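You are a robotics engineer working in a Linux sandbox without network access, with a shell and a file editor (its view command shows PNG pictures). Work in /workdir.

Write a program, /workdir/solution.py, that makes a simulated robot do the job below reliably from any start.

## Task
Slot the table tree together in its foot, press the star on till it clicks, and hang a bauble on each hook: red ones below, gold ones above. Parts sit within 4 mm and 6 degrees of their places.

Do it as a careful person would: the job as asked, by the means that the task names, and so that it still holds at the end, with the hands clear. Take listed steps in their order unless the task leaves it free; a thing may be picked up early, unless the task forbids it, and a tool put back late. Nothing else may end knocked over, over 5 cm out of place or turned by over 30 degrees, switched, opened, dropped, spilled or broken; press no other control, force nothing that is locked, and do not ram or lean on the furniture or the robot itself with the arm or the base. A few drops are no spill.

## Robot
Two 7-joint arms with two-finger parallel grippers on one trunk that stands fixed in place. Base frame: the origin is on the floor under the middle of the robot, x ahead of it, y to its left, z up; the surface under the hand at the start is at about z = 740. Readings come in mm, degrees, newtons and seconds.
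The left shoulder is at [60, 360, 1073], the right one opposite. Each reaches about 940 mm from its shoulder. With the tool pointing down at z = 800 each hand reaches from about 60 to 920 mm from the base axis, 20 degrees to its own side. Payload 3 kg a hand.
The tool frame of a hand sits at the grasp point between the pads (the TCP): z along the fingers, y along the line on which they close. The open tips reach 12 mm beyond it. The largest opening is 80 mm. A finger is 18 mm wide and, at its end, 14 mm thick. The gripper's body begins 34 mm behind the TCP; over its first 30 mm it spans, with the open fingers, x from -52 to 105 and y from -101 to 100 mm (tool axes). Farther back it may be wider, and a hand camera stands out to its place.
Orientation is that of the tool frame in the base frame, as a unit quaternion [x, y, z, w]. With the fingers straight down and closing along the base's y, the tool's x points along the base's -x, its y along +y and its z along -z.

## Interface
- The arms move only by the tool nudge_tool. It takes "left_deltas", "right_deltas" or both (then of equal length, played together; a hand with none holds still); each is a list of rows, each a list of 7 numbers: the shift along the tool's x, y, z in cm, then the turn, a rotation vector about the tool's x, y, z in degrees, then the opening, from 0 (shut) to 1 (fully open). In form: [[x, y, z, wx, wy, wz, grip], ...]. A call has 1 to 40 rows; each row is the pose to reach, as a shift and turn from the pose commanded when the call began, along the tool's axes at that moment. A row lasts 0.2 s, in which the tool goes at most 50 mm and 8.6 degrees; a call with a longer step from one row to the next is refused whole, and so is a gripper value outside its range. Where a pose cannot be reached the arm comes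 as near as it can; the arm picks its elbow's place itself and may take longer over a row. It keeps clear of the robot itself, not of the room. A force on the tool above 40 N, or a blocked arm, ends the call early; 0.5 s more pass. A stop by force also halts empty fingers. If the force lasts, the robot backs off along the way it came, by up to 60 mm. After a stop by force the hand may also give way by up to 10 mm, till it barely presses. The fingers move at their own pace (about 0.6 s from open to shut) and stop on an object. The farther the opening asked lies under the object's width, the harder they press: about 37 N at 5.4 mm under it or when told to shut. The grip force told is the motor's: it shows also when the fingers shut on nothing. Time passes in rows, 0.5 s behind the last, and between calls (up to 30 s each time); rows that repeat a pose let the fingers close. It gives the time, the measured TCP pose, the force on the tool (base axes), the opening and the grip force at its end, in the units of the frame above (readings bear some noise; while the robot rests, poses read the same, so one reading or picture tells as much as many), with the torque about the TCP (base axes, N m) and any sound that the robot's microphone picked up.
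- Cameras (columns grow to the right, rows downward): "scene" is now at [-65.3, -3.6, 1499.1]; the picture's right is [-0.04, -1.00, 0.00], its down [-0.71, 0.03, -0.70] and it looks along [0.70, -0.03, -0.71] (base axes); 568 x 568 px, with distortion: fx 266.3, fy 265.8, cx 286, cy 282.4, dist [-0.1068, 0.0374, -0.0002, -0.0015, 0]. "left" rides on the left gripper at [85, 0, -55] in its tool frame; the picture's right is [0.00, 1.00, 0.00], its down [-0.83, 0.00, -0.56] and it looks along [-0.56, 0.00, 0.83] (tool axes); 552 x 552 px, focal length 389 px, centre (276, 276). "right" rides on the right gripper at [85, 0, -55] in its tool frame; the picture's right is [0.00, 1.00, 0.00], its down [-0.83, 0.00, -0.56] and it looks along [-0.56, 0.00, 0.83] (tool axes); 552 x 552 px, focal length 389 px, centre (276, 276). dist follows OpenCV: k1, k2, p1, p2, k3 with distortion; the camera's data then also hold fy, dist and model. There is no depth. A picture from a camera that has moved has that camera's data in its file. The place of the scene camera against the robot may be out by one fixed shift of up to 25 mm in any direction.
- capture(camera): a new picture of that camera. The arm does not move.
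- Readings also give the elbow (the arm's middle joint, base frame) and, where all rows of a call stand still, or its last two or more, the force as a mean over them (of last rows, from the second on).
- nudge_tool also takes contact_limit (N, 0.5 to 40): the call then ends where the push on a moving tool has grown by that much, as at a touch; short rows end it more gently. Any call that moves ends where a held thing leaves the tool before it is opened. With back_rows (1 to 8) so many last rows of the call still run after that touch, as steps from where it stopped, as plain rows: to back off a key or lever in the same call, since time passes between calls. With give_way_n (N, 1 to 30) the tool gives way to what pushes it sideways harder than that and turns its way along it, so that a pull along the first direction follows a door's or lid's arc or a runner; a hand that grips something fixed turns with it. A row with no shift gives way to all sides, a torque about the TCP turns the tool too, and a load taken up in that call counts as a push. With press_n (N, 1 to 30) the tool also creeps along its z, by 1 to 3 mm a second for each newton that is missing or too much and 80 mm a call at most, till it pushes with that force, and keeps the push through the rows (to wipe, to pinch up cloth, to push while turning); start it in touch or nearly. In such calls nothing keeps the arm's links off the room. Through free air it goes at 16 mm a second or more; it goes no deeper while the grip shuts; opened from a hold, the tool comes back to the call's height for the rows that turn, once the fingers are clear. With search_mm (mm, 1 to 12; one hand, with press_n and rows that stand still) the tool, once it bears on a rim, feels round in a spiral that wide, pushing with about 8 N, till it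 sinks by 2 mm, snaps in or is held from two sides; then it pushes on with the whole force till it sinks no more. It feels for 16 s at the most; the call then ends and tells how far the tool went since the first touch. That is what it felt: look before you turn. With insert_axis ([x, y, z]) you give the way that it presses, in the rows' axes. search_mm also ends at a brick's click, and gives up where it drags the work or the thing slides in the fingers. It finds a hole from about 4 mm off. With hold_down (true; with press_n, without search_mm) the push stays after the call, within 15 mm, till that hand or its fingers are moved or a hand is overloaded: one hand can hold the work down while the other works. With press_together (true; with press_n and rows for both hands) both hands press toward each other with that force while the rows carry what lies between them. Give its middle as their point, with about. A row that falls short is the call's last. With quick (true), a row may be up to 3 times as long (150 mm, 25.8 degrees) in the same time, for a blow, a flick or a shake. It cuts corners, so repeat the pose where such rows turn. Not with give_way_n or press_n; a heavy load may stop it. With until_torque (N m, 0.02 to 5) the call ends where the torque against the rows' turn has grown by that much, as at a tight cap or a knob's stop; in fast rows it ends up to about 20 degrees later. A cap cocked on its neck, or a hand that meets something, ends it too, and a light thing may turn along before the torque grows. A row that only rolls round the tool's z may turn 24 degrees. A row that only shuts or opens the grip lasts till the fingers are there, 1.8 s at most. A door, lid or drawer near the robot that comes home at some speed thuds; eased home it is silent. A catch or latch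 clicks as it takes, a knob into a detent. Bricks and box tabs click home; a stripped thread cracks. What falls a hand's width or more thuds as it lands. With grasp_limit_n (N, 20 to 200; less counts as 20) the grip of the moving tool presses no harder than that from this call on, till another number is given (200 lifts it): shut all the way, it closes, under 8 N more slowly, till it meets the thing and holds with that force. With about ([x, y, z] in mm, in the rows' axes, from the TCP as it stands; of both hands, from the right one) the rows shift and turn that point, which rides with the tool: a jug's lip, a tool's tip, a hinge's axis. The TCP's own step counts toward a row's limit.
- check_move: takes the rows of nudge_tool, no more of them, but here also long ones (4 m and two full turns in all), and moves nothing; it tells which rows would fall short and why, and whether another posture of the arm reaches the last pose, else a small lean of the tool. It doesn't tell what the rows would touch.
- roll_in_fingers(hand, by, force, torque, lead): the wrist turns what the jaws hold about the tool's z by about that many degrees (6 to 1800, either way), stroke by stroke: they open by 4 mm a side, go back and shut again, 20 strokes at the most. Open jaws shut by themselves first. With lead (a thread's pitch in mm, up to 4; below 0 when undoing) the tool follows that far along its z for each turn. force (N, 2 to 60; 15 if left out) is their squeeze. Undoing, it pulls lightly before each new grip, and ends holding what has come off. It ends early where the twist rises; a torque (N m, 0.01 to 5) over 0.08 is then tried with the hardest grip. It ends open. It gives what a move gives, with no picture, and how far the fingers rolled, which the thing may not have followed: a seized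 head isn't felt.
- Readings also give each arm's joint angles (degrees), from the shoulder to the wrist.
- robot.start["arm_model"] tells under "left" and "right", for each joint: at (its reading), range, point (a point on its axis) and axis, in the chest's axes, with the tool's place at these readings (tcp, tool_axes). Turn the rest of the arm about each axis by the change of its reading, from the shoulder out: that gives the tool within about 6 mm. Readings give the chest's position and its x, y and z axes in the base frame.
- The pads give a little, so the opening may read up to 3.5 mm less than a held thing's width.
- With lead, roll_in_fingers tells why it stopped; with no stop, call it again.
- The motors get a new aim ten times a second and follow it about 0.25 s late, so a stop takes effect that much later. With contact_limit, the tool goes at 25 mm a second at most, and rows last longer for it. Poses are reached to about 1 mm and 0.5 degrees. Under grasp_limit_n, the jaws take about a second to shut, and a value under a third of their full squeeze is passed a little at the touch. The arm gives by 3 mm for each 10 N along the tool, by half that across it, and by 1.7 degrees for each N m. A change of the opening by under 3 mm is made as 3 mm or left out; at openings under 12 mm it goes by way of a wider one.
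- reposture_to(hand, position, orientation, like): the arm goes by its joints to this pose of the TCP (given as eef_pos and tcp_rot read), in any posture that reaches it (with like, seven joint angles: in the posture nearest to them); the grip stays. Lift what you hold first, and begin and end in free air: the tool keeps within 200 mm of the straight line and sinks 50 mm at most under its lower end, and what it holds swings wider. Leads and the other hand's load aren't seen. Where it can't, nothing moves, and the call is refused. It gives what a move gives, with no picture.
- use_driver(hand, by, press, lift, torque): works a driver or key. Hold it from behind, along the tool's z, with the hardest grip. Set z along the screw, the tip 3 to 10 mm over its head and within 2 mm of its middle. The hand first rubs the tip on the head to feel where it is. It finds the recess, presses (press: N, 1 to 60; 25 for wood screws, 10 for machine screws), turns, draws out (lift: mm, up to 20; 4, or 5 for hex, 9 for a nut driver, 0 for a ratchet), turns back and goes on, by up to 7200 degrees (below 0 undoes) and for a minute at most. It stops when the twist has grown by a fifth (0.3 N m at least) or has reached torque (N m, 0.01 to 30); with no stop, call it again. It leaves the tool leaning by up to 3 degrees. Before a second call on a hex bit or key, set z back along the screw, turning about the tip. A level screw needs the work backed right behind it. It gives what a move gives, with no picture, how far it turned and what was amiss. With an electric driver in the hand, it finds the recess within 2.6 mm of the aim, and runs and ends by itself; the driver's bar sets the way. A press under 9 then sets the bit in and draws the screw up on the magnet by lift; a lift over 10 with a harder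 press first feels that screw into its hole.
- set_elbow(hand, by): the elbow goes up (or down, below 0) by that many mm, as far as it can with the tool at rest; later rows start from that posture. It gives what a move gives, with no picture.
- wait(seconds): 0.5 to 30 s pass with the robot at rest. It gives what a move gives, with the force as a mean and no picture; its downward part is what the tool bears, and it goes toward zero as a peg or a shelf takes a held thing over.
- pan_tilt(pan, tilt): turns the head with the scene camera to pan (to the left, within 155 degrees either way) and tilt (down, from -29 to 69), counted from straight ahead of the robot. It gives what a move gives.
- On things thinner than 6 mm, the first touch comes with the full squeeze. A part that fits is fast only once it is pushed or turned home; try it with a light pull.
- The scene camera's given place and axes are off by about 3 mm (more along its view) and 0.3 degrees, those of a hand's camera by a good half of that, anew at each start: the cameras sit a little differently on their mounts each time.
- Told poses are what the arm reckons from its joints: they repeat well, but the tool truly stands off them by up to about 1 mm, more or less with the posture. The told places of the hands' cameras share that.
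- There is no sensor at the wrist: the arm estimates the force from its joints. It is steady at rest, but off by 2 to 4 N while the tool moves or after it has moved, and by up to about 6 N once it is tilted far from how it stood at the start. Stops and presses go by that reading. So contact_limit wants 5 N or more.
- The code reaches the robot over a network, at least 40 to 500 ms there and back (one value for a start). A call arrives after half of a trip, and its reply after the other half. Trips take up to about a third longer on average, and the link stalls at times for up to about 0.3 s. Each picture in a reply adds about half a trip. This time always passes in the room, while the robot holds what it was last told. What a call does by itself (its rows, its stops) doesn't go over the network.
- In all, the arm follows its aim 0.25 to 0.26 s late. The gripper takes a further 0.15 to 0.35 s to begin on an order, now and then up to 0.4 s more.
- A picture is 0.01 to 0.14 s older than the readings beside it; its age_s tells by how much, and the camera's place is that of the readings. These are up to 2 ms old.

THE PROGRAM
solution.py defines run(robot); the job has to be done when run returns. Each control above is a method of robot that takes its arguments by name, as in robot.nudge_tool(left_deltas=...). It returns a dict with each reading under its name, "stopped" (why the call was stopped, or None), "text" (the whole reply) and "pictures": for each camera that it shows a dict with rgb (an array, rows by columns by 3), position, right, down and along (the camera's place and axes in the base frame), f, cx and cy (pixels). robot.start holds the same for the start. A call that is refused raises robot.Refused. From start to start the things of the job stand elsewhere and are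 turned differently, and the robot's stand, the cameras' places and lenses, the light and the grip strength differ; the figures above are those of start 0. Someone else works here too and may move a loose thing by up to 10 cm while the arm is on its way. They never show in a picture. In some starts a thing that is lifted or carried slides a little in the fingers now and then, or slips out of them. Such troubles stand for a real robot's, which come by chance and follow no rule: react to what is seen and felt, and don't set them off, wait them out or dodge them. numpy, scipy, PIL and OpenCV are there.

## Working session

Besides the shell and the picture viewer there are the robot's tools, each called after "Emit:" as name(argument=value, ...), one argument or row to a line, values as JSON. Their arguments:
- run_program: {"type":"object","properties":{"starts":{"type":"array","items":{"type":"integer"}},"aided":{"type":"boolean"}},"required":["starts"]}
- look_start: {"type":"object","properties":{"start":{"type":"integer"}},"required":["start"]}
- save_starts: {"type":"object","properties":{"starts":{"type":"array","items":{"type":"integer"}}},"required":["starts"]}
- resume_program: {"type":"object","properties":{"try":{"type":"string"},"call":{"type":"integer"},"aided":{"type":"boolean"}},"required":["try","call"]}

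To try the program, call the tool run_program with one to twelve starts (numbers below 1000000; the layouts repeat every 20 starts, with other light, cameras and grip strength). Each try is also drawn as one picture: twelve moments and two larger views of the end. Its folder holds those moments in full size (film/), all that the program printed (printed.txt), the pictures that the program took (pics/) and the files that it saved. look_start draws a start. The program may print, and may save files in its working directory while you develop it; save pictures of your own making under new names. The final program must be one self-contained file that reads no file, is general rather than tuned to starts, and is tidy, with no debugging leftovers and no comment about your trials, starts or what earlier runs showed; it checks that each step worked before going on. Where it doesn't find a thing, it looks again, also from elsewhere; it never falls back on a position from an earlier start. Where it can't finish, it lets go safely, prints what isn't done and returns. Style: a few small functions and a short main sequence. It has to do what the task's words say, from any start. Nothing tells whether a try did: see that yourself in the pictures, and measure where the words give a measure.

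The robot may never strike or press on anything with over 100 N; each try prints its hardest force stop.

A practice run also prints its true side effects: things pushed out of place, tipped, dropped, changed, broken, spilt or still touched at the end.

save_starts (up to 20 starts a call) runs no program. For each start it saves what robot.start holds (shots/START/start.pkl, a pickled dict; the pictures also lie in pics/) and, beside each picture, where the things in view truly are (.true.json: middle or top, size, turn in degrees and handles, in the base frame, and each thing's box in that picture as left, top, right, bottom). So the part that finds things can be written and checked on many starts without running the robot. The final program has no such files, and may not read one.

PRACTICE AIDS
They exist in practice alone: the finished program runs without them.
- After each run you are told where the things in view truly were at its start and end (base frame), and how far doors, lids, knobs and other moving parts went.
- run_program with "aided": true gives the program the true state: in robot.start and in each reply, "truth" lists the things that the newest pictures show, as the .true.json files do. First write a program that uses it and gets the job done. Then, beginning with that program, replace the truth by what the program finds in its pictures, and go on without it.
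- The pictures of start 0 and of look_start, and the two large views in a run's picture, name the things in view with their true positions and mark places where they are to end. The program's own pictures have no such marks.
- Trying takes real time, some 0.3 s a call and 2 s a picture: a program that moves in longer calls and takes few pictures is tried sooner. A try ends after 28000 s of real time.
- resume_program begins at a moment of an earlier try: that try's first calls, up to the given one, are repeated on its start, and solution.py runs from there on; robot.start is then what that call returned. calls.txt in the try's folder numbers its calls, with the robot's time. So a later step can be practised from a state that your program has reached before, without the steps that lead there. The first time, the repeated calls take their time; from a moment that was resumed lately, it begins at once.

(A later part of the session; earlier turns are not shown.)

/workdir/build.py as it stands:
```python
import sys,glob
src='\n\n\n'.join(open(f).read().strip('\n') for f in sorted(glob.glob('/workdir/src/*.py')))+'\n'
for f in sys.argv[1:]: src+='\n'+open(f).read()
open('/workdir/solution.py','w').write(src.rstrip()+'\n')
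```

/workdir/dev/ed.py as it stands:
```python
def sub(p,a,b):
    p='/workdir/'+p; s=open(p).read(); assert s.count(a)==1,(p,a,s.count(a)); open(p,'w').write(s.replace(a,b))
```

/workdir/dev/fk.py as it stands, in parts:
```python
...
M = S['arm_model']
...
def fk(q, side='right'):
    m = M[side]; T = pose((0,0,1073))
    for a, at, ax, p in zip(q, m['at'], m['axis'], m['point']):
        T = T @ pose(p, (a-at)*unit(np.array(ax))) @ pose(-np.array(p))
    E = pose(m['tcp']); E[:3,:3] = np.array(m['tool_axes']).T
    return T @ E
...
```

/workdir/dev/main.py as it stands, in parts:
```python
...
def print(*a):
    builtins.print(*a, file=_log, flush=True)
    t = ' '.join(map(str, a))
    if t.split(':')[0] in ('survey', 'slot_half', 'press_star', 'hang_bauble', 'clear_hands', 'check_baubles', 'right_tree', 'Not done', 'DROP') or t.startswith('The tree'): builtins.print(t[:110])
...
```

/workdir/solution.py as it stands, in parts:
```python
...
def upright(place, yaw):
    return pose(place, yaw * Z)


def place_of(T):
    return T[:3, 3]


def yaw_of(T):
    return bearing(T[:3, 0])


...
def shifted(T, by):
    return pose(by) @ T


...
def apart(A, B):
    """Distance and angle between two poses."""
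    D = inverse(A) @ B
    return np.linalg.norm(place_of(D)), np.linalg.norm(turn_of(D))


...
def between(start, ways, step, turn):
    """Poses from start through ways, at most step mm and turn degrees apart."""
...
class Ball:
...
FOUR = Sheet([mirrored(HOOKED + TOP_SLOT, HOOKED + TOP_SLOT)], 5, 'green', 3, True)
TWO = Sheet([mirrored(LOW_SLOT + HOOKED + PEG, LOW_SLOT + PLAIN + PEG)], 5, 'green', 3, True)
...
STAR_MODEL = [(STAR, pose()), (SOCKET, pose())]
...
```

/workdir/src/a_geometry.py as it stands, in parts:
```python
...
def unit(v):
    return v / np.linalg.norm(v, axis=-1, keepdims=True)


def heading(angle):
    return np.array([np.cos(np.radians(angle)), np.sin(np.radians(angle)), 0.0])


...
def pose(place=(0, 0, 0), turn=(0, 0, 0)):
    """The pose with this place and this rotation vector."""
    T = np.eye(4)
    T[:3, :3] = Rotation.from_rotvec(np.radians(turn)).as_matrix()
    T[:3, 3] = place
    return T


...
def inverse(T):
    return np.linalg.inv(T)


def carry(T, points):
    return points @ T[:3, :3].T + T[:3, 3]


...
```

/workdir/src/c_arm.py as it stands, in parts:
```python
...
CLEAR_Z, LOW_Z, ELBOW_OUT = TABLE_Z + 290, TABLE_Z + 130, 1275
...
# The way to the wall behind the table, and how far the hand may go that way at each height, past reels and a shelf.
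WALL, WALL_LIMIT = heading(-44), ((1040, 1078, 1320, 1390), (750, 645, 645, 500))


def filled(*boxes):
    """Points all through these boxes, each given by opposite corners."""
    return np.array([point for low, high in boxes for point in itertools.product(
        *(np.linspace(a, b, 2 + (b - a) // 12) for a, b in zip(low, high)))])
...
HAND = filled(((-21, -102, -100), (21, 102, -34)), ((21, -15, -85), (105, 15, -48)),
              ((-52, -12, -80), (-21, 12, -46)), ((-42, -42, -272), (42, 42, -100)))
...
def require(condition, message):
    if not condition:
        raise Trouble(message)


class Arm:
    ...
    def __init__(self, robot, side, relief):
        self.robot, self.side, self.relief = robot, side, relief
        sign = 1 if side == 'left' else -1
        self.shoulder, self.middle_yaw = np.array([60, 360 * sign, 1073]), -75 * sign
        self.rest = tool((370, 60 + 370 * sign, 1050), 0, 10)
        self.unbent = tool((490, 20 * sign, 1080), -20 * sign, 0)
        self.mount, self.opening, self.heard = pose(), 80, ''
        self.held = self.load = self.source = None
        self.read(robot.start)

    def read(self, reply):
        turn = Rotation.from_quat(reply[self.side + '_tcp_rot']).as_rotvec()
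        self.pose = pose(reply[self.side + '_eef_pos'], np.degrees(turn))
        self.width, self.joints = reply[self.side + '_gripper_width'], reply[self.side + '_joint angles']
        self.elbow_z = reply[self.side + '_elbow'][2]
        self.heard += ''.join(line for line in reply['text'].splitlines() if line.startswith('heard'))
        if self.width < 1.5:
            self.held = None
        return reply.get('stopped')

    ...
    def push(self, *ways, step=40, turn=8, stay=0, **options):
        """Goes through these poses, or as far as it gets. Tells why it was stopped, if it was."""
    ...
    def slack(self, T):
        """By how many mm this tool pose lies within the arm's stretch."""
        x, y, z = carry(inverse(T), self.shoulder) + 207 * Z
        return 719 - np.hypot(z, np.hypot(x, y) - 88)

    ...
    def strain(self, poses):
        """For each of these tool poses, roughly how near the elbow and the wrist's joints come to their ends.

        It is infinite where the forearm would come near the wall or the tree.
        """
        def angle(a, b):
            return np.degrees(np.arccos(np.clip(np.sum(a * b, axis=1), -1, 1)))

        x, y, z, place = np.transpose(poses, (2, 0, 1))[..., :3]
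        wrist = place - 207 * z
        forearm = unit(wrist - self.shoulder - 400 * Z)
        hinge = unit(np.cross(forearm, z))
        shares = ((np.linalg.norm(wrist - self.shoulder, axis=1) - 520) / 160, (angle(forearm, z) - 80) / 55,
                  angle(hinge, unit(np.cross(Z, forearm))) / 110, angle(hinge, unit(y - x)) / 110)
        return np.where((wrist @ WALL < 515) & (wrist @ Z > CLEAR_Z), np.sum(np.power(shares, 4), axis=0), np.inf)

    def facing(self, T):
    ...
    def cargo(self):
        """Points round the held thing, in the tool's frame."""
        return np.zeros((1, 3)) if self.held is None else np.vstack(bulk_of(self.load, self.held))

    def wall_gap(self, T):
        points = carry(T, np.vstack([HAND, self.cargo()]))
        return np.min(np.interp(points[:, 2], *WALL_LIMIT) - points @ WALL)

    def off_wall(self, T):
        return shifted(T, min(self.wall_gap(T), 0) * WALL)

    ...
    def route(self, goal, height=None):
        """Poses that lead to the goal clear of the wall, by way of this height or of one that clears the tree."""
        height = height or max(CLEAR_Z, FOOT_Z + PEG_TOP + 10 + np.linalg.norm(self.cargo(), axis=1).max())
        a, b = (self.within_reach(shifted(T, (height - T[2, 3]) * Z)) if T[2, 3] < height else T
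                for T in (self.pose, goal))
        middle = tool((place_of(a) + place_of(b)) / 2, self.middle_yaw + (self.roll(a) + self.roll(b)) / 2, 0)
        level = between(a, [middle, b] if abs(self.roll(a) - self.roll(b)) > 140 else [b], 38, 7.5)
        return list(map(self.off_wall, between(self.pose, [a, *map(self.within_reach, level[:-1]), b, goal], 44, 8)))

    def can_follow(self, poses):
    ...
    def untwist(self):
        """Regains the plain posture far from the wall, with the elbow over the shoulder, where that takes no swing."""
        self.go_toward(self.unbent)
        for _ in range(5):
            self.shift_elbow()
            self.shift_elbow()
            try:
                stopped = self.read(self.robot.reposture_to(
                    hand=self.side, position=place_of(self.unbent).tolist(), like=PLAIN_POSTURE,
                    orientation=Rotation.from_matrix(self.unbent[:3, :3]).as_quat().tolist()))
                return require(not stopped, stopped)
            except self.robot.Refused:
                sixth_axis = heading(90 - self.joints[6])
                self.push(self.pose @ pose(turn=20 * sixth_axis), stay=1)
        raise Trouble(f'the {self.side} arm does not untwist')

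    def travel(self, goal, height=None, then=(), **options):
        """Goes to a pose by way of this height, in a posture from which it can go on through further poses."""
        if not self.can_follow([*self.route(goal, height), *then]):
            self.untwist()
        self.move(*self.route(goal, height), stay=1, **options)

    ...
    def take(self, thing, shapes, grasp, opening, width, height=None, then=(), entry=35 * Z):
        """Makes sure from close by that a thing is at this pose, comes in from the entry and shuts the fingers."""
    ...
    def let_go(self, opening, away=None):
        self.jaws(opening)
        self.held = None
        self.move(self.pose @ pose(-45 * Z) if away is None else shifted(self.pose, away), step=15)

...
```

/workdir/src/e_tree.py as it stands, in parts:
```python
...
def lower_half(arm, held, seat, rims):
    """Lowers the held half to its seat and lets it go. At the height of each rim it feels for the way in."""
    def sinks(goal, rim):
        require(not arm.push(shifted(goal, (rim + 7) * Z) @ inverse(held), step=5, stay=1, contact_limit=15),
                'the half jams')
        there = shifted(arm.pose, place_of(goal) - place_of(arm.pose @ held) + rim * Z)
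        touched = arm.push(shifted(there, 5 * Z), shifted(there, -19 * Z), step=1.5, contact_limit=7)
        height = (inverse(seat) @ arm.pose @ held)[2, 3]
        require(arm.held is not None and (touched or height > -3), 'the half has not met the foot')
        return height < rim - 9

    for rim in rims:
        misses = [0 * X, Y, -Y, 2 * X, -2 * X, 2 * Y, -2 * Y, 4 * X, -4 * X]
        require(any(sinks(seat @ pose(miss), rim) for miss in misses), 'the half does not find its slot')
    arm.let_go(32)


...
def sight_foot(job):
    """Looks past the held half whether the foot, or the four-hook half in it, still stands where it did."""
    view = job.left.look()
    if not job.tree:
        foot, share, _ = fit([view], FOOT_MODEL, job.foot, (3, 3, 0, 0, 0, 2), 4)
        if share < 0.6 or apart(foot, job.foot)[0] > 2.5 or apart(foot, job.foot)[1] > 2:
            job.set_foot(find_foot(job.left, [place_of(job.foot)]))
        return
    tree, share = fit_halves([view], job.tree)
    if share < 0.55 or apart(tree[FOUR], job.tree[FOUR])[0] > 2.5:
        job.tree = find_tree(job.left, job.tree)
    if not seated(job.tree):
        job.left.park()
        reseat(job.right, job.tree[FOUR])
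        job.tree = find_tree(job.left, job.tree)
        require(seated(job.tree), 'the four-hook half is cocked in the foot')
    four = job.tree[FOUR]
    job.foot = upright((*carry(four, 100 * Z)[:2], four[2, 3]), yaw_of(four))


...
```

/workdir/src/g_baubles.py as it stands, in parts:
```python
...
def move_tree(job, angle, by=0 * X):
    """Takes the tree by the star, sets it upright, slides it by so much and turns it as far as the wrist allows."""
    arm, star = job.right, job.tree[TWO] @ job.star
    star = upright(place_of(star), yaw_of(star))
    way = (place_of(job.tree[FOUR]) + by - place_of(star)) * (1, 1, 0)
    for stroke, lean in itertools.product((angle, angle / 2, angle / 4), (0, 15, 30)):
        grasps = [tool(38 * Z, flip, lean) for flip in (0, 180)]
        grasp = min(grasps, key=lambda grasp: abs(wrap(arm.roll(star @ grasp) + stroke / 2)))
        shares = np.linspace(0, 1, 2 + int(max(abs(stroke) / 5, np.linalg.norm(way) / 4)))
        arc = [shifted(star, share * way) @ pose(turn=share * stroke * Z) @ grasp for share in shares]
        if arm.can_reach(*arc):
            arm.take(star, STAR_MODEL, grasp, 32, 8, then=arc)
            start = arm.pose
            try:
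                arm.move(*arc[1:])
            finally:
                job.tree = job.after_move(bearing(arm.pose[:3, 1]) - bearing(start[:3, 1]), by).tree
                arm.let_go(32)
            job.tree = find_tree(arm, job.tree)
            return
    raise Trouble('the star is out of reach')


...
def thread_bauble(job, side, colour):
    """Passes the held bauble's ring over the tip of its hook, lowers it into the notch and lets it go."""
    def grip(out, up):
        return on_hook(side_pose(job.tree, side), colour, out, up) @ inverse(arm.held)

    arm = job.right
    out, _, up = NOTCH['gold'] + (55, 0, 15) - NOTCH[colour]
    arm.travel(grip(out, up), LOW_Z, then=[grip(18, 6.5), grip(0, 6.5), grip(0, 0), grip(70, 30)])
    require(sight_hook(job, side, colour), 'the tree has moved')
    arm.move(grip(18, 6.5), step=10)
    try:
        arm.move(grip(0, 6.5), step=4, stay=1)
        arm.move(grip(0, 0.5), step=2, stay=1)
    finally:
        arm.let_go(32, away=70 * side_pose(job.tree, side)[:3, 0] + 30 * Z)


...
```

View /workdir/runs/080_start41/fit57.jpg

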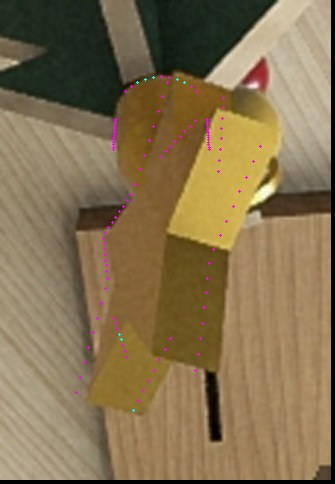

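```bash
cd /workdir && cat dev/fk.py; grep -h "take gold" runs/0[3-8]*/log.txt | grep "9[45][0-9]\.[0-9 ]\] yaw" | sed 's/.*share=\([0-9.]*\).*/\1/' | sort -n | uniq -c | tr '\n' ' '; echo; grep -l "ease\|elbow right" runs/0[3-8]*/log.txt | wc -l; sed -n 487,512p runs/080_start47/log.txt | grep "spot_b\|fit" | cut -c1-250
```

```text
import pickle, numpy as np, sys
sys.path.insert(0,'/workdir')
exec(open('/workdir/src/a_geometry.py').read())
S = pickle.load(open('/workdir/shots/0/start.pkl','rb'))
M = S['arm_model']
if __name__=='__main__':
    import pprint; pprint.pprint(M['right'], width=200); print([k for k in S if 'chest' in k], M.keys())
def fk(q, side='right'):
    m = M[side]; T = pose((0,0,1073))
    for a, at, ax, p in zip(q, m['at'], m['axis'], m['point']):
        T = T @ pose(p, (a-at)*unit(np.array(ax))) @ pose(-np.array(p))
    E = pose(m['tcp']); E[:3,:3] = np.array(m['tool_axes']).T
    return T @ E
def dev(a, b):
    a, b = np.array(a,float), np.array(b,float)
    P = np.array([place_of(fk(a+(b-a)*s)) for s in np.linspace(0,1,41)])
    u = P[-1]-P[0]; t = np.clip((P-P[0])@u/(u@u+1e-9),0,1)
    return np.linalg.norm(P-P[0]-t[:,None]*u,axis=1).max().round(), (min(P[0,2],P[-1,2])-P[:,2].min()).round()
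      1 0.06       1 0.12       2 0.13       1 0.14       1 0.15       1 0.18       1 0.21       2 0.24       1 0.25       2 0.26       5 0.27       4 0.28       6 0.29       3 0.30       2 0.31       2 0.32       7 0.33       5 0.34       2 0.35       2 0.36       7 0.37       5 0.38       9 0.39       3 0.40       5 0.41       1 0.42       6 0.43       8 0.44      10 0.45       2 0.46       7 0.47       2 0.48       5 0.49       7 0.50       3 0.51       4 0.52       8 0.53      11 0.54      10 0.55       5 0.56       6 0.57       5 0.58       4 0.59       2 0.60       7 0.61       2 0.62       4 0.63       2 0.64       2 0.65       1 0.68       1 0.69 
52
  fit_halves 0.85 four [678.2   1.8 745.3] yaw -113.8 tilt [ 0.2 -0.2] two [678.    2.  745.8] yaw 155.4 tilt [0.1 0.1]
  fit53 hangs gold n=1 share=0.00 [652.8 -55.  845.1] yaw 66.2 tilt [-0.2  0.2]
  spot_baubles g[ 577. -105.  765.]y59t1
  spot_baubles g[ 577. -106.  765.]y59t1
  fit54 take gold n=1 share=0.56 [ 577.  -106.4  765. ] yaw 59.4 tilt [-0.9  0.4]
```

```bash
cd /workdir && cat > dev/q6.py <<'E'
import re,glob,sys
for f in sorted(glob.glob('runs/0[3-9]*/log.txt')+glob.glob('runs/1*/log.txt')):
    if f.split('/')[1][:3] < (sys.argv[1] if len(sys.argv)>1 else '030'): continue
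    step=''; out={}
    for l in open(f):
        if l.startswith('=='): step=l.split('call')[0][3:].replace("'",'').replace('hang_bauble ','').strip()
        m=re.search(r'#\d+ t=\S+ ([lr]) .* q=\[([^]]*)\](.*)',l)
        if m:
            q=list(map(float,m[2].split(',')))
            if q[5]<-10 or 'leant' in m[3]:
                o=out.setdefault((step,m[1]),[0,0,0]); 
                if q[5]<o[0]: o[0]=q[5]; o[1]=q[4]
                o[2]+= 'leant' in m[3]
    if out: print(f.split('/')[1], '; '.join(f'{s} {a} q6={o[0]:.0f} q5={o[1]:.0f}'+(f' LEANT{o[2]}' if o[2] else '') for (s,a),o in out.items()))
E
python dev/q6.py 030 | cut -c1-200
```

```text
030_start25 press_star () r q6=-14 q5=-60
032_start27 (far, gold) r q6=-15 q5=140; (left, gold) r q6=-17 q5=95
032_start28 press_star () r q6=-13 q5=-35
032_start29 stand_four () l q6=-19 q5=3; clear_hands () r q6=0 q5=0 LEANT1
034_start30 press_star () r q6=-19 q5=-62
034_start31 stand_four () l q6=-12 q5=35
034_start32 stand_four () l q6=-29 q5=-51
034_start33 (left, gold) r q6=-33 q5=18
034_start35 stand_four () l q6=-30 q5=-22; (left, gold) r q6=-30 q5=121; (near, red) r q6=-28 q5=141
034_start36 stand_four () l q6=-21 q5=-1
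034_start37 (near, gold) r q6=-22 q5=65
034_start38 stand_four () l q6=-20 q5=4; slot_two () l q6=-23 q5=18; clear_hands () l q6=0 q5=0 LEANT3; clear_hands () r q6=0 q5=0 LEANT2
038_start30 press_star () r q6=-16 q5=-60
038_start38 stand_four () l q6=-20 q5=4; slot_two () l q6=-19 q5=13
039_start25 press_star () r q6=-13 q5=-58
041_start29 slot_half [four] l q6=-18 q5=3
042_start23 [far, gold] r q6=-33 q5=-163; [near, gold] r q6=-20 q5=8
042_start31 slot_half [four] l q6=-19 q5=33; slot_half [two] l q6=-33 q5=36
043_start27 press_star [] r q6=-33 q5=-135
049_start31 press_star [] r q6=-33 q5=-145
050_start20 [near, red] r q6=-30 q5=-39; [near, gold] r q6=-14 q5=159
050_start21 clear_hands [] r q6=0 q5=0 LEANT1
050_start22 [left, red] r q6=-24 q5=3
050_start24 [far, red] r q6=-33 q5=4
050_start25 press_star [] r q6=-13 q5=-56; [left, gold] r q6=-14 q5=-44; [near, red] r q6=-33 q5=1
051_start21 slot_half [four] r q6=-28 q5=-47; clear_hands [] r q6=-28 q5=-47
052_start21 slot_half [four] r q6=-23 q5=-19
053_start25 [near, red] r q6=-30 q5=30
054_start24 [left, red] r q6=-28 q5=-30; [left, gold] r q6=-33 q5=33
056_start24 [near, red] r q6=-30 q5=30; [near, gold] r q6=-20 q5=-29
057_start21 [far, red] r q6=-31 q5=41; [far, gold] r q6=-25 q5=145; [left, red] r q6=-33 q5=164; [left, gold] r q6=-12 q5=134; [near, red] r q6=-28 q5=-16; [near, gold] r q6=-29 q5=-58
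057_start22 [left, red] r q6=-26 q5=14; [near, red] r q6=-32 q5=-46
057_start26 [far, gold] r q6=-12 q5=-48; [left, gold] r q6=-13 q5=-16; [near, gold] r q6=-13 q5=2
057_start27 [far, red] r q6=-33 q5=19; [far, gold] r q6=-15 q5=127; [near, red] r q6=-33 q5=-12; [near, gold] r q6=-33 q5=-164; check_baubles [] r q6=-33 q5=-164
057_start28 press_star [] r q6=-14 q5=-31
057_start29 slot_half [four] l q6=-18 q5=5; [far, red] r q6=-33 q5=11; [left, red] r q6=-33 q5=-164; [left, gold] r q6=-33 q5=-164; [near, red] r q6=-33 q5=-164; [near, gold] r q6=-33 q5=-164; check_b
059_start29  r q6=-33 q5=-164
060_start29  r q6=-19 q5=-144
061_start21  r q6=-17 q5=144
062_start21 [far, red] r q6=-14 q5=165
062_start25 press_star [] r q6=-13 q5=-49; [left, gold] r q6=-18 q5=-18; [near, gold] r q6=-23 q5=39
062_start29 slot_half [four] l q6=-18 q5=4; [near, gold] r q6=-21 q5=138; check_baubles [] r q6=-28 q5=141; [left, gold] r q6=-33 q5=144
065_start29 [left, gold] r q6=-19 q5=32
067_start30 press_star [] r q6=-15 q5=-56; [near, gold] r q6=-23 q5=-45; right_tree [] r q6=-32 q5=-110
067_start31 slot_half [four] l q6=-18 q5=-34; [near, red] r q6=-16 q5=44; [near, gold] r q6=-15 q5=16
067_start32 slot_half [four] l q6=-32 q5=-31
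067_start34 [left, gold] r q6=-13 q5=19
067_start35 slot_half [four] l q6=-33 q5=-24; [near, red] r q6=-14 q5=-20
067_start36 slot_half [four] l q6=-21 q5=0; [near, gold] r q6=-18 q5=50
068_start26 slot_half [two] l q6=-14 q5=-25; slot_half [two] r q6=-33 q5=9
068_start37 press_star [] r q6=-14 q5=44
068_start38 slot_half [four] l q6=-20 q5=4
070_start26 slot_half [two] r q6=0 q5=0 LEANT7; clear_hands [] r q6=0 q5=0 LEANT9
071_start28 slot_half [two] r q6=0 q5=0 LEANT6
074_start29 slot_half [four] l q6=-18 q5=4
074_start38 slot_half [four] l q6=-20 q5=3
078_start31 slot_half [four] l q6=-19 q5=34; slot_half [four] r q6=0 q5=0 LEANT5
078_start32 slot_half [four] l q6=-32 q5=-31
078_start33 slot_half [four] l q6=-33 q5=-140
078_start35 slot_half [four] l q6=-32 q5=-24
078_start36 slot_half [four] l q6=-21 q5=-1
079_start32 slot_half [two] l q6=-33 q5=-164
080_start41 [left, red] r q6=-22 q5=-106; [left, gold] r q6=-19 q5=52; [near, gold] r q6=-21 q5=-19
080_start47 [left, red] r q6=-15 q5=-105; [near, gold] r q6=-33 q5=-127; right_tree [] r q6=-33 q5=-128 LEANT4
```

```bash
cd /workdir && cat > dev/wr.py <<'E'
import re,glob,sys
exec(open('/workdir/dev/fk.py').read().replace("if __name__=='__main__'","if 0"))
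def wrist(q, side):
    m = M[side]; T = pose((0,0,1073))
    for a, at, ax, p in list(zip(q, m['at'], m['axis'], m['point']))[:4]:
        T = T @ pose(p, (a-at)*unit(np.array(ax))) @ pose(-np.array(p))
    return carry(T, np.array(m['point'][5],float))
if __name__=='__main__':
  for side in ('right','left'):
    for q in ([-3,37,13,100,-128,-33,77],[0,0,0,115,0,65,0]):
        print(side, carry(inverse(fk(q,side)), wrist(q,side)).round(), (88*heading(-q[6])).round(), wrist(q,side).round())
  W=heading(-44)
  for f in sorted(glob.glob('runs/0[3-9]*/log.txt')+glob.glob('runs/1*/log.txt')):
    if f.split('/')[1][:3] < sys.argv[1]: continue
    step=''; out={}
    for l in open(f):
        if l.startswith('=='): step=l.split('call')[0][3:].replace("'",'').replace('hang_bauble ','').strip()
        m=re.search(r'#(\d+) t=\S+ ([lr]) .* q=\[([^]]*)\](.*)',l)
        if m:
            q=list(map(float,m[3].split(','))); w=wrist(q,'left' if m[2]=='l' else 'right')
            if w@W>float(sys.argv[2]) and w@W>out.get((step,m[2]),(0,))[0]: out[step,m[2]]=(w@W,w[2],q[4],q[5],m[1])
    if out: print(f.split('/')[1], '; '.join(f'{s} {a} #{o[4]} n={o[0]:.0f} z={o[1]:.0f} q56={o[2]:.0f},{o[3]:.0f}' for (s,a),o in out.items()))
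E
python dev/wr.py 034 545 | cut -c1-260
```

```text
right [  20.  -86. -207.] [ 20. -86.   0.] [ 633. -283. 1058.]
right [  88.   -0. -207.] [88.  0.  0.] [ 525. -360. 1301.]
left [  20.   86. -207.] [ 20. -86.   0.] [ 633.  283. 1058.]
left [  88.   -0. -207.] [88.  0.  0.] [ 525.  360. 1301.]
034_start31 (far, gold) r #220 n=572 z=1179 q56=-68,60; (left, red) r #247 n=575 z=1183 q56=-74,67; (left, gold) r #289 n=577 z=1182 q56=-79,74; (near, red) r #334 n=580 z=1183 q56=-80,75; (near, gold) r #358 n=573 z=1183 q56=-80,75
034_start34 (far, red) r #197 n=581 z=940 q56=-111,17; (far, gold) r #220 n=578 z=1011 q56=-106,15; (left, red) r #268 n=592 z=986 q56=-116,9; (left, gold) r #289 n=590 z=1025 q56=-105,-5; (near, red) r #337 n=598 z=978 q56=-118,4; (near, gold) r #358 n=581 z=
034_start37 (far, red) r #159 n=549 z=1184 q56=-40,40; (far, gold) r #197 n=573 z=932 q56=-146,27; (left, red) r #228 n=574 z=1180 q56=-73,66; (left, gold) r #252 n=571 z=1182 q56=-66,58; (near, red) r #310 n=590 z=998 q56=-134,19; (near, gold) r #364 n=580 z=
034_start38 (far, gold) r #249 n=565 z=1183 q56=-75,70; (left, red) r #276 n=567 z=1185 q56=-77,72; (left, gold) r #318 n=562 z=1182 q56=-73,68; (near, red) r #363 n=565 z=1180 q56=-69,63; (near, gold) r #387 n=557 z=1186 q56=-62,57; clear_hands () r #423 n=61
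034_start39 (far, red) r #178 n=585 z=940 q56=-113,19; (far, gold) r #203 n=580 z=1001 q56=-81,-6; (left, red) r #250 n=566 z=1024 q56=-134,4
038_start30 (far, red) r #182 n=546 z=1238 q56=-49,85
038_start38 (near, red) r #469 n=562 z=1051 q56=-20,60; (near, gold) r #485 n=557 z=1181 q56=-59,54
039_start20 survey () r #16 n=548 z=1171 q56=-8,62
039_start22 (far, red) r #282 n=555 z=947 q56=-120,27; (far, gold) r #287 n=563 z=1181 q56=-59,52; (left, red) r #345 n=570 z=1186 q56=-75,70; (left, gold) r #373 n=571 z=1178 q56=-68,61; (near, red) r #473 n=568 z=1183 q56=-66,59
039_start23 (far, gold) r #262 n=572 z=1180 q56=-64,57; (left, red) r #297 n=575 z=1180 q56=-78,72; (left, gold) r #388 n=547 z=1178 q56=-38,41; (near, red) r #423 n=571 z=1184 q56=-65,59
040_start20 survey [] r #16 n=548 z=1171 q56=-9,62; slot_half [two] r #153 n=571 z=1031 q56=28,42
040_start26 slot_half [two] r #188 n=571 z=1033 q56=30,43
041_start20 survey [] r #16 n=548 z=1171 q56=-9,62
042_start20 [near, red] r #551 n=586 z=1099 q56=35,72; [near, gold] r #597 n=578 z=1181 q56=-78,70; check_baubles [] r #638 n=575 z=1186 q56=-80,74
042_start23 [far, gold] r #299 n=591 z=1219 q56=-163,-33; [left, red] r #383 n=562 z=1185 q56=-66,59
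042_start24 press_star [] r #186 n=563 z=961 q56=-34,-2; [far, red] r #284 n=593 z=961 q56=-139,22
042_start27 press_star [] r #255 n=556 z=1074 q56=-7,31
043_start27 press_star [] r #68 n=642 z=736 q56=-135,-33
045_start31 press_star [] r #253 n=603 z=963 q56=-74,60
047_start31 press_star [] r #190 n=573 z=1096 q56=-57,48
048_start31 press_star [] r #122 n=558 z=1094 q56=-43,40
049_start31 [far, gold] r #315 n=568 z=1184 q56=-66,59; [left, red] r #350 n=579 z=1179 q56=-80,74; [left, gold] r #401 n=569 z=1179 q56=-78,72; [near, red] r #473 n=601 z=1004 q56=-78,60; [near, gold] r #690 n=573 z=1182 q56=-71,64
050_start20 survey [] r #16 n=548 z=1171 q56=-8,62
050_start21 clear_hands [] r #220 n=608 z=1130 q56=19,172
050_start22 [far, red] r #276 n=554 z=952 q56=-118,26; [far, gold] r #282 n=558 z=1179 q56=-57,52; [left, gold] r #492 n=551 z=1007 q56=-109,28; [near, red] r #498 n=566 z=1180 q56=-61,55
050_start23 [left, gold] r #487 n=577 z=1183 q56=-74,68
050_start24 [left, red] r #398 n=546 z=1161 q56=-51,55
050_start25 [far, gold] r #243 n=572 z=1180 q56=-69,62
054_start24 [left, red] r #14 n=546 z=1161 q56=-51,55; [near, red] r #556 n=548 z=1161 q56=-48,53; [near, gold] r #700 n=553 z=1027 q56=-14,34
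055_start23 [near, red] r #139 n=598 z=954 q56=-90,8; [near, gold] r #142 n=558 z=1182 q56=-52,49
056_start24 [left, red] r #14 n=547 z=1161 q56=-51,55; [near, gold] r #375 n=608 z=1021 q56=27,89
057_start22 [far, red] r #296 n=553 z=951 q56=-120,28; [far, gold] r #302 n=565 z=1178 q56=-59,53; [left, red] r #338 n=563 z=1180 q56=-54,49; [left, gold] r #514 n=558 z=1018 q56=-113,27; [near, red] r #523 n=563 z=1183 q56=-60,54
057_start26 [far, gold] r #250 n=581 z=1001 q56=-102,22; [left, red] r #462 n=547 z=1182 q56=-40,40; [near, gold] r #638 n=629 z=1014 q56=11,67
057_start27 [far, red] r #287 n=599 z=905 q56=-111,3; [far, gold] r #300 n=567 z=1182 q56=-68,62; [near, red] r #608 n=594 z=1215 q56=-164,-33; [near, gold] r #556 n=599 z=1221 q56=-163,-33; check_baubles [] r #570 n=597 z=1218 q56=-164,-33
057_start28 [far, gold] r #226 n=564 z=1186 q56=-69,61; [left, gold] r #493 n=552 z=1047 q56=-112,3; [near, red] r #546 n=619 z=957 q56=-93,-6; [near, gold] r #604 n=591 z=993 q56=-73,0
057_start29 [left, red] r #639 n=601 z=1217 q56=-164,-33; [left, gold] r #529 n=564 z=1230 q56=-163,-33; [near, red] r #564 n=584 z=1229 q56=-164,-33; [near, gold] r #592 n=603 z=1221 q56=-164,-33; check_baubles [] r #606 n=607 z=1216 q56=-164,-33
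062_start24 [far, red] r #296 n=584 z=985 q56=-128,7; [far, gold] r #312 n=563 z=1178 q56=-56,51; [left, red] r #349 n=571 z=1179 q56=-64,57; [near, red] r #628 n=549 z=961 q56=-53,21
062_start25 [near, gold] r #564 n=597 z=1010 q56=68,82
062_start27 [far, red] r #275 n=615 z=950 q56=-122,-5; [far, gold] r #289 n=571 z=1184 q56=-66,60; [near, red] r #650 n=549 z=960 q56=-37,0; [left, red] r #814 n=550 z=1185 q56=-41,41
062_start29 [left, gold] r #475 n=559 z=1183 q56=-50,48
062_start33 [far, red] r #270 n=592 z=978 q56=-116,4; [far, gold] r #273 n=557 z=1180 q56=-49,45; [left, gold] r #436 n=607 z=1024 q56=30,75; [near, red] r #835 n=558 z=1185 q56=-46,43; [near, gold] r #619 n=550 z=1186 q56=-44,43
063_start33  r #2 n=560 z=1183 q56=-47,44
064_start33 [near, red] r #180 n=606 z=957 q56=-81,28; right_tree [] r #183 n=563 z=1181 q56=-62,56
065_start29 right_tree [] r #179 n=572 z=1181 q56=-64,59
067_start30 [far, gold] r #228 n=575 z=1182 q56=-74,68; [left, gold] r #398 n=550 z=1021 q56=-111,30; [near, red] r #524 n=620 z=951 q56=-90,28; [near, gold] r #527 n=566 z=1180 q56=-65,58
067_start31 [left, red] r #395 n=577 z=1000 q56=-139,13; [left, gold] r #429 n=574 z=978 q56=-136,12; [near, red] r #443 n=560 z=1180 q56=-57,51; [near, gold] r #774 n=586 z=988 q56=-98,26; right_tree [] r #781 n=568 z=1181 q56=-63,56
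067_start32 [left, red] r #328 n=568 z=1183 q56=-62,54; [near, gold] r #636 n=560 z=1179 q56=-58,50
067_start34 [far, red] r #257 n=567 z=958 q56=-117,24; [far, gold] r #339 n=567 z=997 q56=-102,20; [left, red] r #344 n=561 z=1184 q56=-56,50; [left, gold] r #397 n=561 z=1184 q56=-56,50; [near, red] r #579 n=593 z=975 q56=-118,9; [near, gold] r #582 n=559 z=1
067_start35 [near, red] r #602 n=606 z=1001 q56=0,39
067_start36 [left, red] r #298 n=568 z=1187 q56=-69,64; [left, gold] r #421 n=578 z=996 q56=-131,14; [near, red] r #832 n=596 z=1036 q56=43,84
068_start20 survey [] r #16 n=548 z=1171 q56=-8,62
068_start37 press_star [] r #335 n=625 z=1007 q56=-4,39
070_start26 slot_half [two] r #60 n=596 z=1037 q56=94,123; clear_hands [] r #77 n=594 z=1032 q56=92,123
071_start28 slot_half [two] r #93 n=579 z=1106 q56=90,117
078_start31 slot_half [four] r #112 n=573 z=1050 q56=3,70
080_start40 survey [] r #16 n=551 z=1174 q56=-4,62
080_start41 [left, red] r #370 n=584 z=980 q56=-120,6; [left, gold] r #373 n=556 z=1184 q56=-47,46
080_start44 [far, gold] r #347 n=570 z=1185 q56=-74,68; [left, red] r #423 n=571 z=992 q56=-135,25; [left, gold] r #437 n=569 z=1179 q56=-58,53; [near, red] r #474 n=566 z=1184 q56=-62,55; [near, gold] r #551 n=602 z=952 q56=-137,21; right_tree [] r #564 n=558
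080_start47 slot_half [four] r #109 n=559 z=1018 q56=0,71; [far, red] r #284 n=570 z=940 q56=-122,6; [far, gold] r #298 n=568 z=1182 q56=-73,68; [left, red] r #375 n=613 z=946 q56=-110,-9; [left, gold] r #389 n=567 z=1179 q56=-66,60; [near, gold] r #511 n=661 
```

```bash
cd /workdir && cat > /tmp/e.py <<'E'
exec(open('/workdir/dev/ed.py').read())
f='src/c_arm.py'
sub(f,'''WALL, WALL_LIMIT = heading(-44), ((1040, 1078, 1320, 1390), (750, 645, 645, 500))
''','''WALL, WALL_LIMIT = heading(-44), ((1040, 1078, 1320, 1390), (750, 645, 645, 500))

# The wrist's middle joint sits behind the TCP and beside the tool's axis. Up to its limit it may be on any side.
WRIST_BACK, WRIST_ASIDE, WRIST_LIMIT = 207, 88, 515
WRIST = Ball(70, 'white').bulk + (WRIST_ASIDE, 0, -WRIST_BACK)
''')
sub(f,'''        sign = 1 if side == 'left' else -1
''','''        self.sign = sign = 1 if side == 'left' else -1
''')
sub(f,'''self.shoulder) + 207 * Z
        return 719 - np.hypot(z, np.hypot(x, y) - 88)''','''self.shoulder) + WRIST_BACK * Z
        return 719 - np.hypot(z, np.hypot(x, y) - WRIST_ASIDE)''')
sub(f,'wrist = place - 207 * z','wrist = place - WRIST_BACK * z')
sub(f,'''        return np.where((wrist @ WALL < 515) & (wrist @ Z > CLEAR_Z), np.sum(np.power(shares, 4), axis=0), np.inf)
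''','''        clear = (wrist @ WALL < WRIST_LIMIT) & (wrist @ Z > CLEAR_Z)
        return np.where(clear, np.sum(np.power(shares, 4), axis=0), np.inf)

    def may_swing_at_wall(self, T):
        """Whether the wrist is so little bent that it may turn over toward the wall on the way to this pose."""
        bend = self.joints[5] * heading(self.joints[4])[0]
        return min(bend, self.joints[5]) < 10 and carry(T, -WRIST_BACK * Z) @ WALL > WRIST_LIMIT
''')
sub(f,'''    def wall_gap(self, T):
        points = carry(T, np.vstack([HAND, self.cargo()]))''','''    def wall_gap(self, T, body=HAND):
        points = carry(T, np.vstack([body, self.cargo()]))''')
sub(f,'''    def off_wall(self, T):
        return shifted(T, min(self.wall_gap(T), 0) * WALL)''','''    def off_wall(self, T, body=HAND):
        return shifted(T, min(self.wall_gap(T, body), 0) * WALL)''')
sub(f,'''                for T in (self.pose, goal))
        middle''','''                for T in (self.pose, goal))
        *rise, a = (self.off_wall(T, carry(self.twist, WRIST)) for T in between(self.pose, [a], 40, 8))
        middle''')
sub(f,'''        return list(map(self.off_wall, between(self.pose, [a, *map(self.within_reach, level[:-1]), b, goal], 44, 8)))
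''','''        ways = [*rise, a, *map(self.within_reach, level[:-1]), b, goal]
        return list(map(self.off_wall, between(self.pose, ways, 44, 8)))
''')
sub(f,'''        self.elbow_z = reply[self.side + '_elbow'][2]
''','''        self.elbow_z, self.twist = reply[self.side + '_elbow'][2], pose(turn=self.sign * self.joints[6] * Z)
''')
sub(f,'''                sixth_axis = heading(90 - self.joints[6])
                self.push(self.pose @ pose(turn=20 * sixth_axis), stay=1)''','''                self.push(self.pose @ pose(turn=carry(self.twist, 20 * Y)), stay=1)''')
f='src/g_baubles.py'
sub(f,'''    arm.travel(grip(out, up), LOW_Z, then=[grip(18, 6.5), grip(0, 6.5), grip(0, 0), grip(70, 30)])
''','''    if arm.may_swing_at_wall(grip(out, up)):
        arm.untwist()
    arm.travel(grip(out, up), LOW_Z, then=[grip(18, 6.5), grip(0, 6.5), grip(0, 0), grip(70, 30)])
''')
sub(f,'''    arm, star = job.right, job.tree[TWO] @ job.star
    star = upright(place_of(star), yaw_of(star))
''','''    arm, leaning = job.right, job.tree[TWO] @ job.star
    star = upright(place_of(leaning), yaw_of(leaning))
''')
sub(f,'arm.take(star, STAR_MODEL, grasp, 32, 8, then=arc)','arm.take(leaning, STAR_MODEL, inverse(leaning) @ arc[0], 32, 8, then=arc)')
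f='src/e_tree.py'
sub(f,'''    if share < 0.55 or apart(tree[FOUR], job.tree[FOUR])[0] > 2.5:
''','''    moved = carry(tree[FOUR], FOUR.points) - carry(job.tree[FOUR], FOUR.points)
    if share < 0.55 or np.linalg.norm(moved, axis=1).mean() > 2.5:
''')
sub(f,'''    for rim in rims:
        misses = [0 * X, Y, -Y, 2 * X, -2 * X, 2 * Y, -2 * Y, 4 * X, -4 * X]
        require(any(sinks(seat @ pose(miss), rim) for miss in misses), 'the half does not find its slot')
    arm.let_go(32)
''','''    misses = [0 * X] + [side * miss for miss in (Y, 2 * X, 2 * Y, 4 * X, 4 * Y, 7 * X) for side in (1, -1)]
    try:
        for rim in rims:
            require(any(sinks(seat @ pose(miss), rim) for miss in misses), 'the half does not find its slot')
    except Trouble:
        arm.push(shifted(seat, (rims[0] + 7) * Z) @ inverse(held), step=10)
        raise
    arm.let_go(32)
''')
E
python /tmp/e.py && python build.py && python -m pyflakes solution.py; awk 'length>120' solution.py; sed -n '/def travel/,/def look(/p' src/c_arm.py
```

```text
    def travel(self, goal, height=None, then=(), **options):
        """Goes to a pose by way of this height, in a posture from which it can go on through further poses."""
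        if not self.can_follow([*self.route(goal, height), *then]):
            self.untwist()
        self.move(*self.route(goal, height), stay=1, **options)
    def look(self, at_load=False):
python3.13: No module named pyflakes
```

```bash
cd /workdir && cat > /tmp/e.py <<'E'
exec(open('/workdir/dev/ed.py').read())
f='src/e_tree.py'
sub(f,'''    def sinks(goal, rim):
''','''    def height():
        return (inverse(seat) @ arm.pose @ held)[2, 3]

    def sinks(goal, rim):
''')
sub(f,'''        height = (inverse(seat) @ arm.pose @ held)[2, 3]
        require(arm.held is not None and (touched or height > -3), 'the half has not met the foot')
        return height < rim - 9
''','''        require(arm.held is not None and (touched or height() > -3), 'the half has not met the foot')
        return height() < rim - 9
''')
sub(f,'''        arm.push(shifted(seat, (rims[0] + 7) * Z) @ inverse(held), step=10)
''','''        arm.push(shifted(arm.pose, max(rims[0] + 10 - height(), 0) * Z), step=10)
''')
E
python /tmp/e.py && python build.py dev/log.py dev/main.py && python -c "import solution"; awk 'length>120' src/*.py
```

```text
(no output)
```

Emit:
run_program(
  starts=[107,114,117,119,101,110],
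)

```text
start 107: the program ran to its end; ended at 1062 s after 583 calls; force stops 0; side effects: none; picture: runs/081_start107/film.png
truly, at the start (base frame, mm): tree foot middle [677.0, 5.0, 750.0], turned -114.0 degrees; four-hook tree half middle [930.0, 74.0, 844.0], turned -146.0 degrees; two-hook tree half middle [904.0, 152.0, 850.0], turned -146.0 degrees; hanging bauble middle [525.0, -77.0, 776.0], turned -118.0 degrees; hanging bauble middle [549.0, -158.0, 776.0], turned -118.0 degrees; hanging bauble middle [496.0, -130.0, 776.0], turned -118.0 degrees; hanging bauble middle [578.0, -105.0, 776.0], turned -118.0 degrees; hanging bauble middle [468.0, -182.0, 776.0], turned -118.0 degrees; hanging bauble middle [521.0, -211.0, 776.0], turned -118.0 degrees; tree star middle [602.0, -186.0, 785.0], turned 152.0 degrees; bauble board middle [549.0, -158.0, 751.0], turned -118.0 degrees
truly, at the end (base frame, mm): tree foot middle [679.0, 1.0, 750.0], turned -115.0 degrees; four-hook tree half middle [679.0, 1.0, 846.0], turned -115.0 degrees; two-hook tree half middle [669.0, 6.0, 852.0], turned 154.0 degrees; hanging bauble middle [647.0, -69.0, 795.0], turned -115.0 degrees; hanging bauble middle [608.0, 35.0, 795.0], turned 154.0 degrees; hanging bauble middle [622.0, 27.0, 856.0], turned 156.0 degrees; hanging bauble middle [654.0, -57.0, 856.0], turned -112.0 degrees; hanging bauble middle [711.0, 72.0, 795.0], turned 67.0 degrees; hanging bauble middle [706.0, 59.0, 855.0], turned 66.0 degrees; tree star middle [679.0, 1.0, 975.0], turned 79.0 degrees; bauble board middle [550.0, -158.0, 751.0], turned -118.0 degrees
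slot_half: stopped in row 4 (left hand): the held thing left the tool; the commanded pose is now the measured 
slot_half: stopped in row 5 (left hand): the held thing left the tool; the commanded pose is now the measured 
The tree is done.

start 114: the program ran to its end; ended at 725 s after 507 calls; force stops 0; side effects: none; picture: runs/081_start114/film.png
truly, at the start (base frame, mm): tree foot middle [723.0, -13.0, 750.0], turned -137.0 degrees; four-hook tree half middle [851.0, 167.0, 844.0], turned -100.0 degrees; two-hook tree half middle [776.0, 202.0, 850.0], turned -100.0 degrees; hanging bauble middle [553.0, -22.0, 776.0], turned -145.0 degrees; hanging bauble middle [538.0, -106.0, 776.0], turned -145.0 degrees; hanging bauble middle [504.0, -57.0, 776.0], turned -145.0 degrees; hanging bauble middle [587.0, -71.0, 776.0], turned -145.0 degrees; hanging bauble middle [455.0, -92.0, 776.0], turned -145.0 degrees; hanging bauble middle [489.0, -141.0, 776.0], turned -145.0 degrees; tree star middle [573.0, -155.0, 785.0], turned 125.0 degrees; bauble board middle [538.0, -106.0, 751.0], turned -145.0 degrees; tree board middle [815.0, 190.0, 748.0], turned -100.0 degrees
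truly, at the end (base frame, mm): tree foot middle [722.0, -11.0, 750.0], turned -136.0 degrees; four-hook tree half middle [722.0, -11.0, 846.0], turned -136.0 degrees; two-hook tree half middle [715.0, -4.0, 852.0], turned 133.0 degrees; hanging bauble middle [668.0, -65.0, 795.0], turned -136.0 degrees; hanging bauble middle [671.0, 42.0, 795.0], turned 133.0 degrees; hanging bauble middle [680.0, 33.0, 855.0], turned 133.0 degrees; hanging bauble middle [677.0, -55.0, 855.0], turned -134.0 degrees; hanging bauble middle [777.0, 42.0, 795.0], turned 45.0 degrees; hanging bauble middle [767.0, 32.0, 855.0], turned 44.0 degrees; tree star middle [722.0, -11.0, 975.0], turned 77.0 degrees; bauble board middle [538.0, -105.0, 751.0], turned -145.0 degrees
The tree is done.

start 117: the program ran to its end; ended at 676 s after 469 calls; force stops 0; side effects: none; picture: runs/081_start117/film.png
truly, at the start (base frame, mm): tree foot middle [719.0, -28.0, 750.0], turned -116.0 degrees; four-hook tree half middle [836.0, 115.0, 844.0], turned -135.0 degrees; two-hook tree half middle [794.0, 187.0, 850.0], turned -135.0 degrees; hanging bauble middle [564.0, -138.0, 776.0], turned -149.0 degrees; hanging bauble middle [544.0, -221.0, 776.0], turned -149.0 degrees; hanging bauble middle [513.0, -169.0, 776.0], turned -149.0 degrees; hanging bauble middle [595.0, -190.0, 776.0], turned -149.0 degrees; hanging bauble middle [461.0, -200.0, 776.0], turned -149.0 degrees; hanging bauble middle [492.0, -252.0, 776.0], turned -149.0 degrees; tree star middle [575.0, -272.0, 785.0], turned 121.0 degrees; tree board middle [819.0, 155.0, 748.0], turned -135.0 degrees; bauble board middle [544.0, -221.0, 751.0], turned -149.0 degrees
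truly, at the end (base frame, mm): tree foot middle [716.0, -29.0, 750.0], turned -139.0 degrees; four-hook tree half middle [717.0, -29.0, 846.0], turned -139.0 degrees; two-hook tree half middle [710.0, -21.0, 852.0], turned 130.0 degrees; hanging bauble middle [660.0, -80.0, 796.0], turned -140.0 degrees; hanging bauble middle [667.0, 30.0, 795.0], turned 130.0 degrees; hanging bauble middle [675.0, 19.0, 855.0], turned 130.0 degrees; hanging bauble middle [670.0, -71.0, 856.0], turned -139.0 degrees; hanging bauble middle [775.0, 22.0, 795.0], turned 45.0 degrees; hanging bauble middle [764.0, 13.0, 855.0], turned 43.0 degrees; tree star middle [717.0, -29.0, 975.0], turned 53.0 degrees; bauble board middle [543.0, -220.0, 751.0], turned -149.0 degrees
The tree is done.

start 119: the program ran to its end; ended at 653 s after 461 calls; force stops 0; side effects: none; picture: runs/081_start119/film.png
truly, at the start (base frame, mm): tree foot middle [731.0, 2.0, 750.0], turned -169.0 degrees; four-hook tree half middle [848.0, 162.0, 844.0], turned -125.0 degrees; two-hook tree half middle [794.0, 225.0, 850.0], turned -125.0 degrees; hanging bauble middle [545.0, -33.0, 776.0], turned -133.0 degrees; hanging bauble middle [548.0, -118.0, 776.0], turned -133.0 degrees; hanging bauble middle [504.0, -77.0, 776.0], turned -133.0 degrees; hanging bauble middle [589.0, -74.0, 776.0], turned -133.0 degrees; hanging bauble middle [463.0, -120.0, 776.0], turned -133.0 degrees; hanging bauble middle [507.0, -161.0, 776.0], turned -133.0 degrees; tree star middle [592.0, -159.0, 785.0], turned 137.0 degrees; bauble board middle [548.0, -118.0, 751.0], turned -133.0 degrees; tree board middle [824.0, 198.0, 748.0], turned -125.0 degrees
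truly, at the end (base frame, mm): tree foot middle [732.0, 2.0, 750.0], turned -173.0 degrees; four-hook tree half middle [732.0, 2.0, 846.0], turned -174.0 degrees; two-hook tree half middle [731.0, 13.0, 852.0], turned 97.0 degrees; hanging bauble middle [654.0, -7.0, 795.0], turned -173.0 degrees; hanging bauble middle [722.0, 78.0, 795.0], turned 97.0 degrees; hanging bauble middle [723.0, 63.0, 856.0], turned 97.0 degrees; hanging bauble middle [670.0, -6.0, 856.0], turned -174.0 degrees; hanging bauble middle [808.0, 11.0, 795.0], turned 8.0 degrees; hanging bauble middle [795.0, 9.0, 855.0], turned 6.0 degrees; tree star middle [732.0, 2.0, 975.0], turned 75.0 degrees; bauble board middle [548.0, -118.0, 751.0], turned -133.0 degrees
The tree is done.

start 101: the program ran to its end; ended at 854 s after 476 calls; force stops 0; side effects: none; picture: runs/081_start101/film.png
truly, at the start (base frame, mm): tree foot middle [702.0, 13.0, 750.0], turned -148.0 degrees; four-hook tree half middle [923.0, 104.0, 844.0], turned -153.0 degrees; two-hook tree half middle [905.0, 185.0, 850.0], turned -153.0 degrees; hanging bauble middle [460.0, -58.0, 776.0], turned -99.0 degrees; hanging bauble middle [510.0, -126.0, 776.0], turned -99.0 degrees; hanging bauble middle [451.0, -117.0, 776.0], turned -99.0 degrees; hanging bauble middle [520.0, -67.0, 776.0], turned -99.0 degrees; hanging bauble middle [442.0, -176.0, 776.0], turned -99.0 degrees; hanging bauble middle [501.0, -185.0, 776.0], turned -99.0 degrees; tree star middle [570.0, -135.0, 785.0], turned 171.0 degrees; bauble board middle [510.0, -126.0, 751.0], turned -99.0 degrees
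truly, at the end (base frame, mm): tree foot middle [704.0, 12.0, 750.0], turned -145.0 degrees; four-hook tree half middle [704.0, 12.0, 846.0], turned -145.0 degrees; two-hook tree half middle [698.0, 21.0, 852.0], turned 124.0 degrees; hanging bauble middle [661.0, 75.0, 795.0], turned 124.0 degrees; hanging bauble middle [642.0, -33.0, 796.0], turned -145.0 degrees; hanging bauble middle [754.0, 47.0, 855.0], turned 35.0 degrees; hanging bauble middle [652.0, -25.0, 855.0], turned -145.0 degrees; hanging bauble middle [767.0, 56.0, 795.0], turned 36.0 degrees; hanging bauble middle [668.0, 64.0, 855.0], turned 124.0 degrees; tree star middle [703.0, 12.0, 975.0], turned 82.0 degrees; bauble board middle [511.0, -126.0, 751.0], turned -99.0 degrees
The tree is done.

start 110: the program ran to its end; ended at 875 s after 568 calls; force stops 0; side effects: none; picture: runs/081_start110/film.png
truly, at the start (base frame, mm): tree foot middle [728.0, -25.0, 750.0], turned -120.0 degrees; four-hook tree half middle [843.0, 180.0, 844.0], turned -138.0 degrees; two-hook tree half middle [806.0, 254.0, 850.0], turned -138.0 degrees; hanging bauble middle [451.0, -23.0, 776.0], turned -142.0 degrees; hanging bauble middle [440.0, -107.0, 776.0], turned -142.0 degrees; hanging bauble middle [403.0, -59.0, 776.0], turned -142.0 degrees; hanging bauble middle [488.0, -70.0, 776.0], turned -142.0 degrees; hanging bauble middle [356.0, -96.0, 776.0], turned -142.0 degrees; hanging bauble middle [392.0, -143.0, 776.0], turned -142.0 degrees; tree star middle [477.0, -154.0, 785.0], turned 128.0 degrees; bauble board middle [440.0, -107.0, 751.0], turned -142.0 degrees; tree board middle [829.0, 220.0, 748.0], turned -138.0 degrees
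truly, at the end (base frame, mm): tree foot middle [730.0, -24.0, 750.0], turned -129.0 degrees; four-hook tree half middle [731.0, -23.0, 846.0], turned -129.0 degrees; two-hook tree half middle [722.0, -17.0, 852.0], turned 141.0 degrees; hanging bauble middle [671.0, 23.0, 796.0], turned 140.0 degrees; hanging bauble middle [779.0, 37.0, 795.0], turned 55.0 degrees; hanging bauble middle [683.0, 13.0, 856.0], turned 140.0 degrees; hanging bauble middle [689.0, -76.0, 858.0], turned -132.0 degrees; hanging bauble middle [683.0, -84.0, 795.0], turned -130.0 degrees; hanging bauble middle [769.0, 25.0, 855.0], turned 53.0 degrees; tree star middle [731.0, -24.0, 975.0], turned 67.0 degrees; bauble board middle [440.0, -107.0, 751.0], turned -142.0 degrees
hang_bauble: stopped in row 3 (right hand): the held thing left the tool; the commanded pose is now the measur
The tree is done.
```

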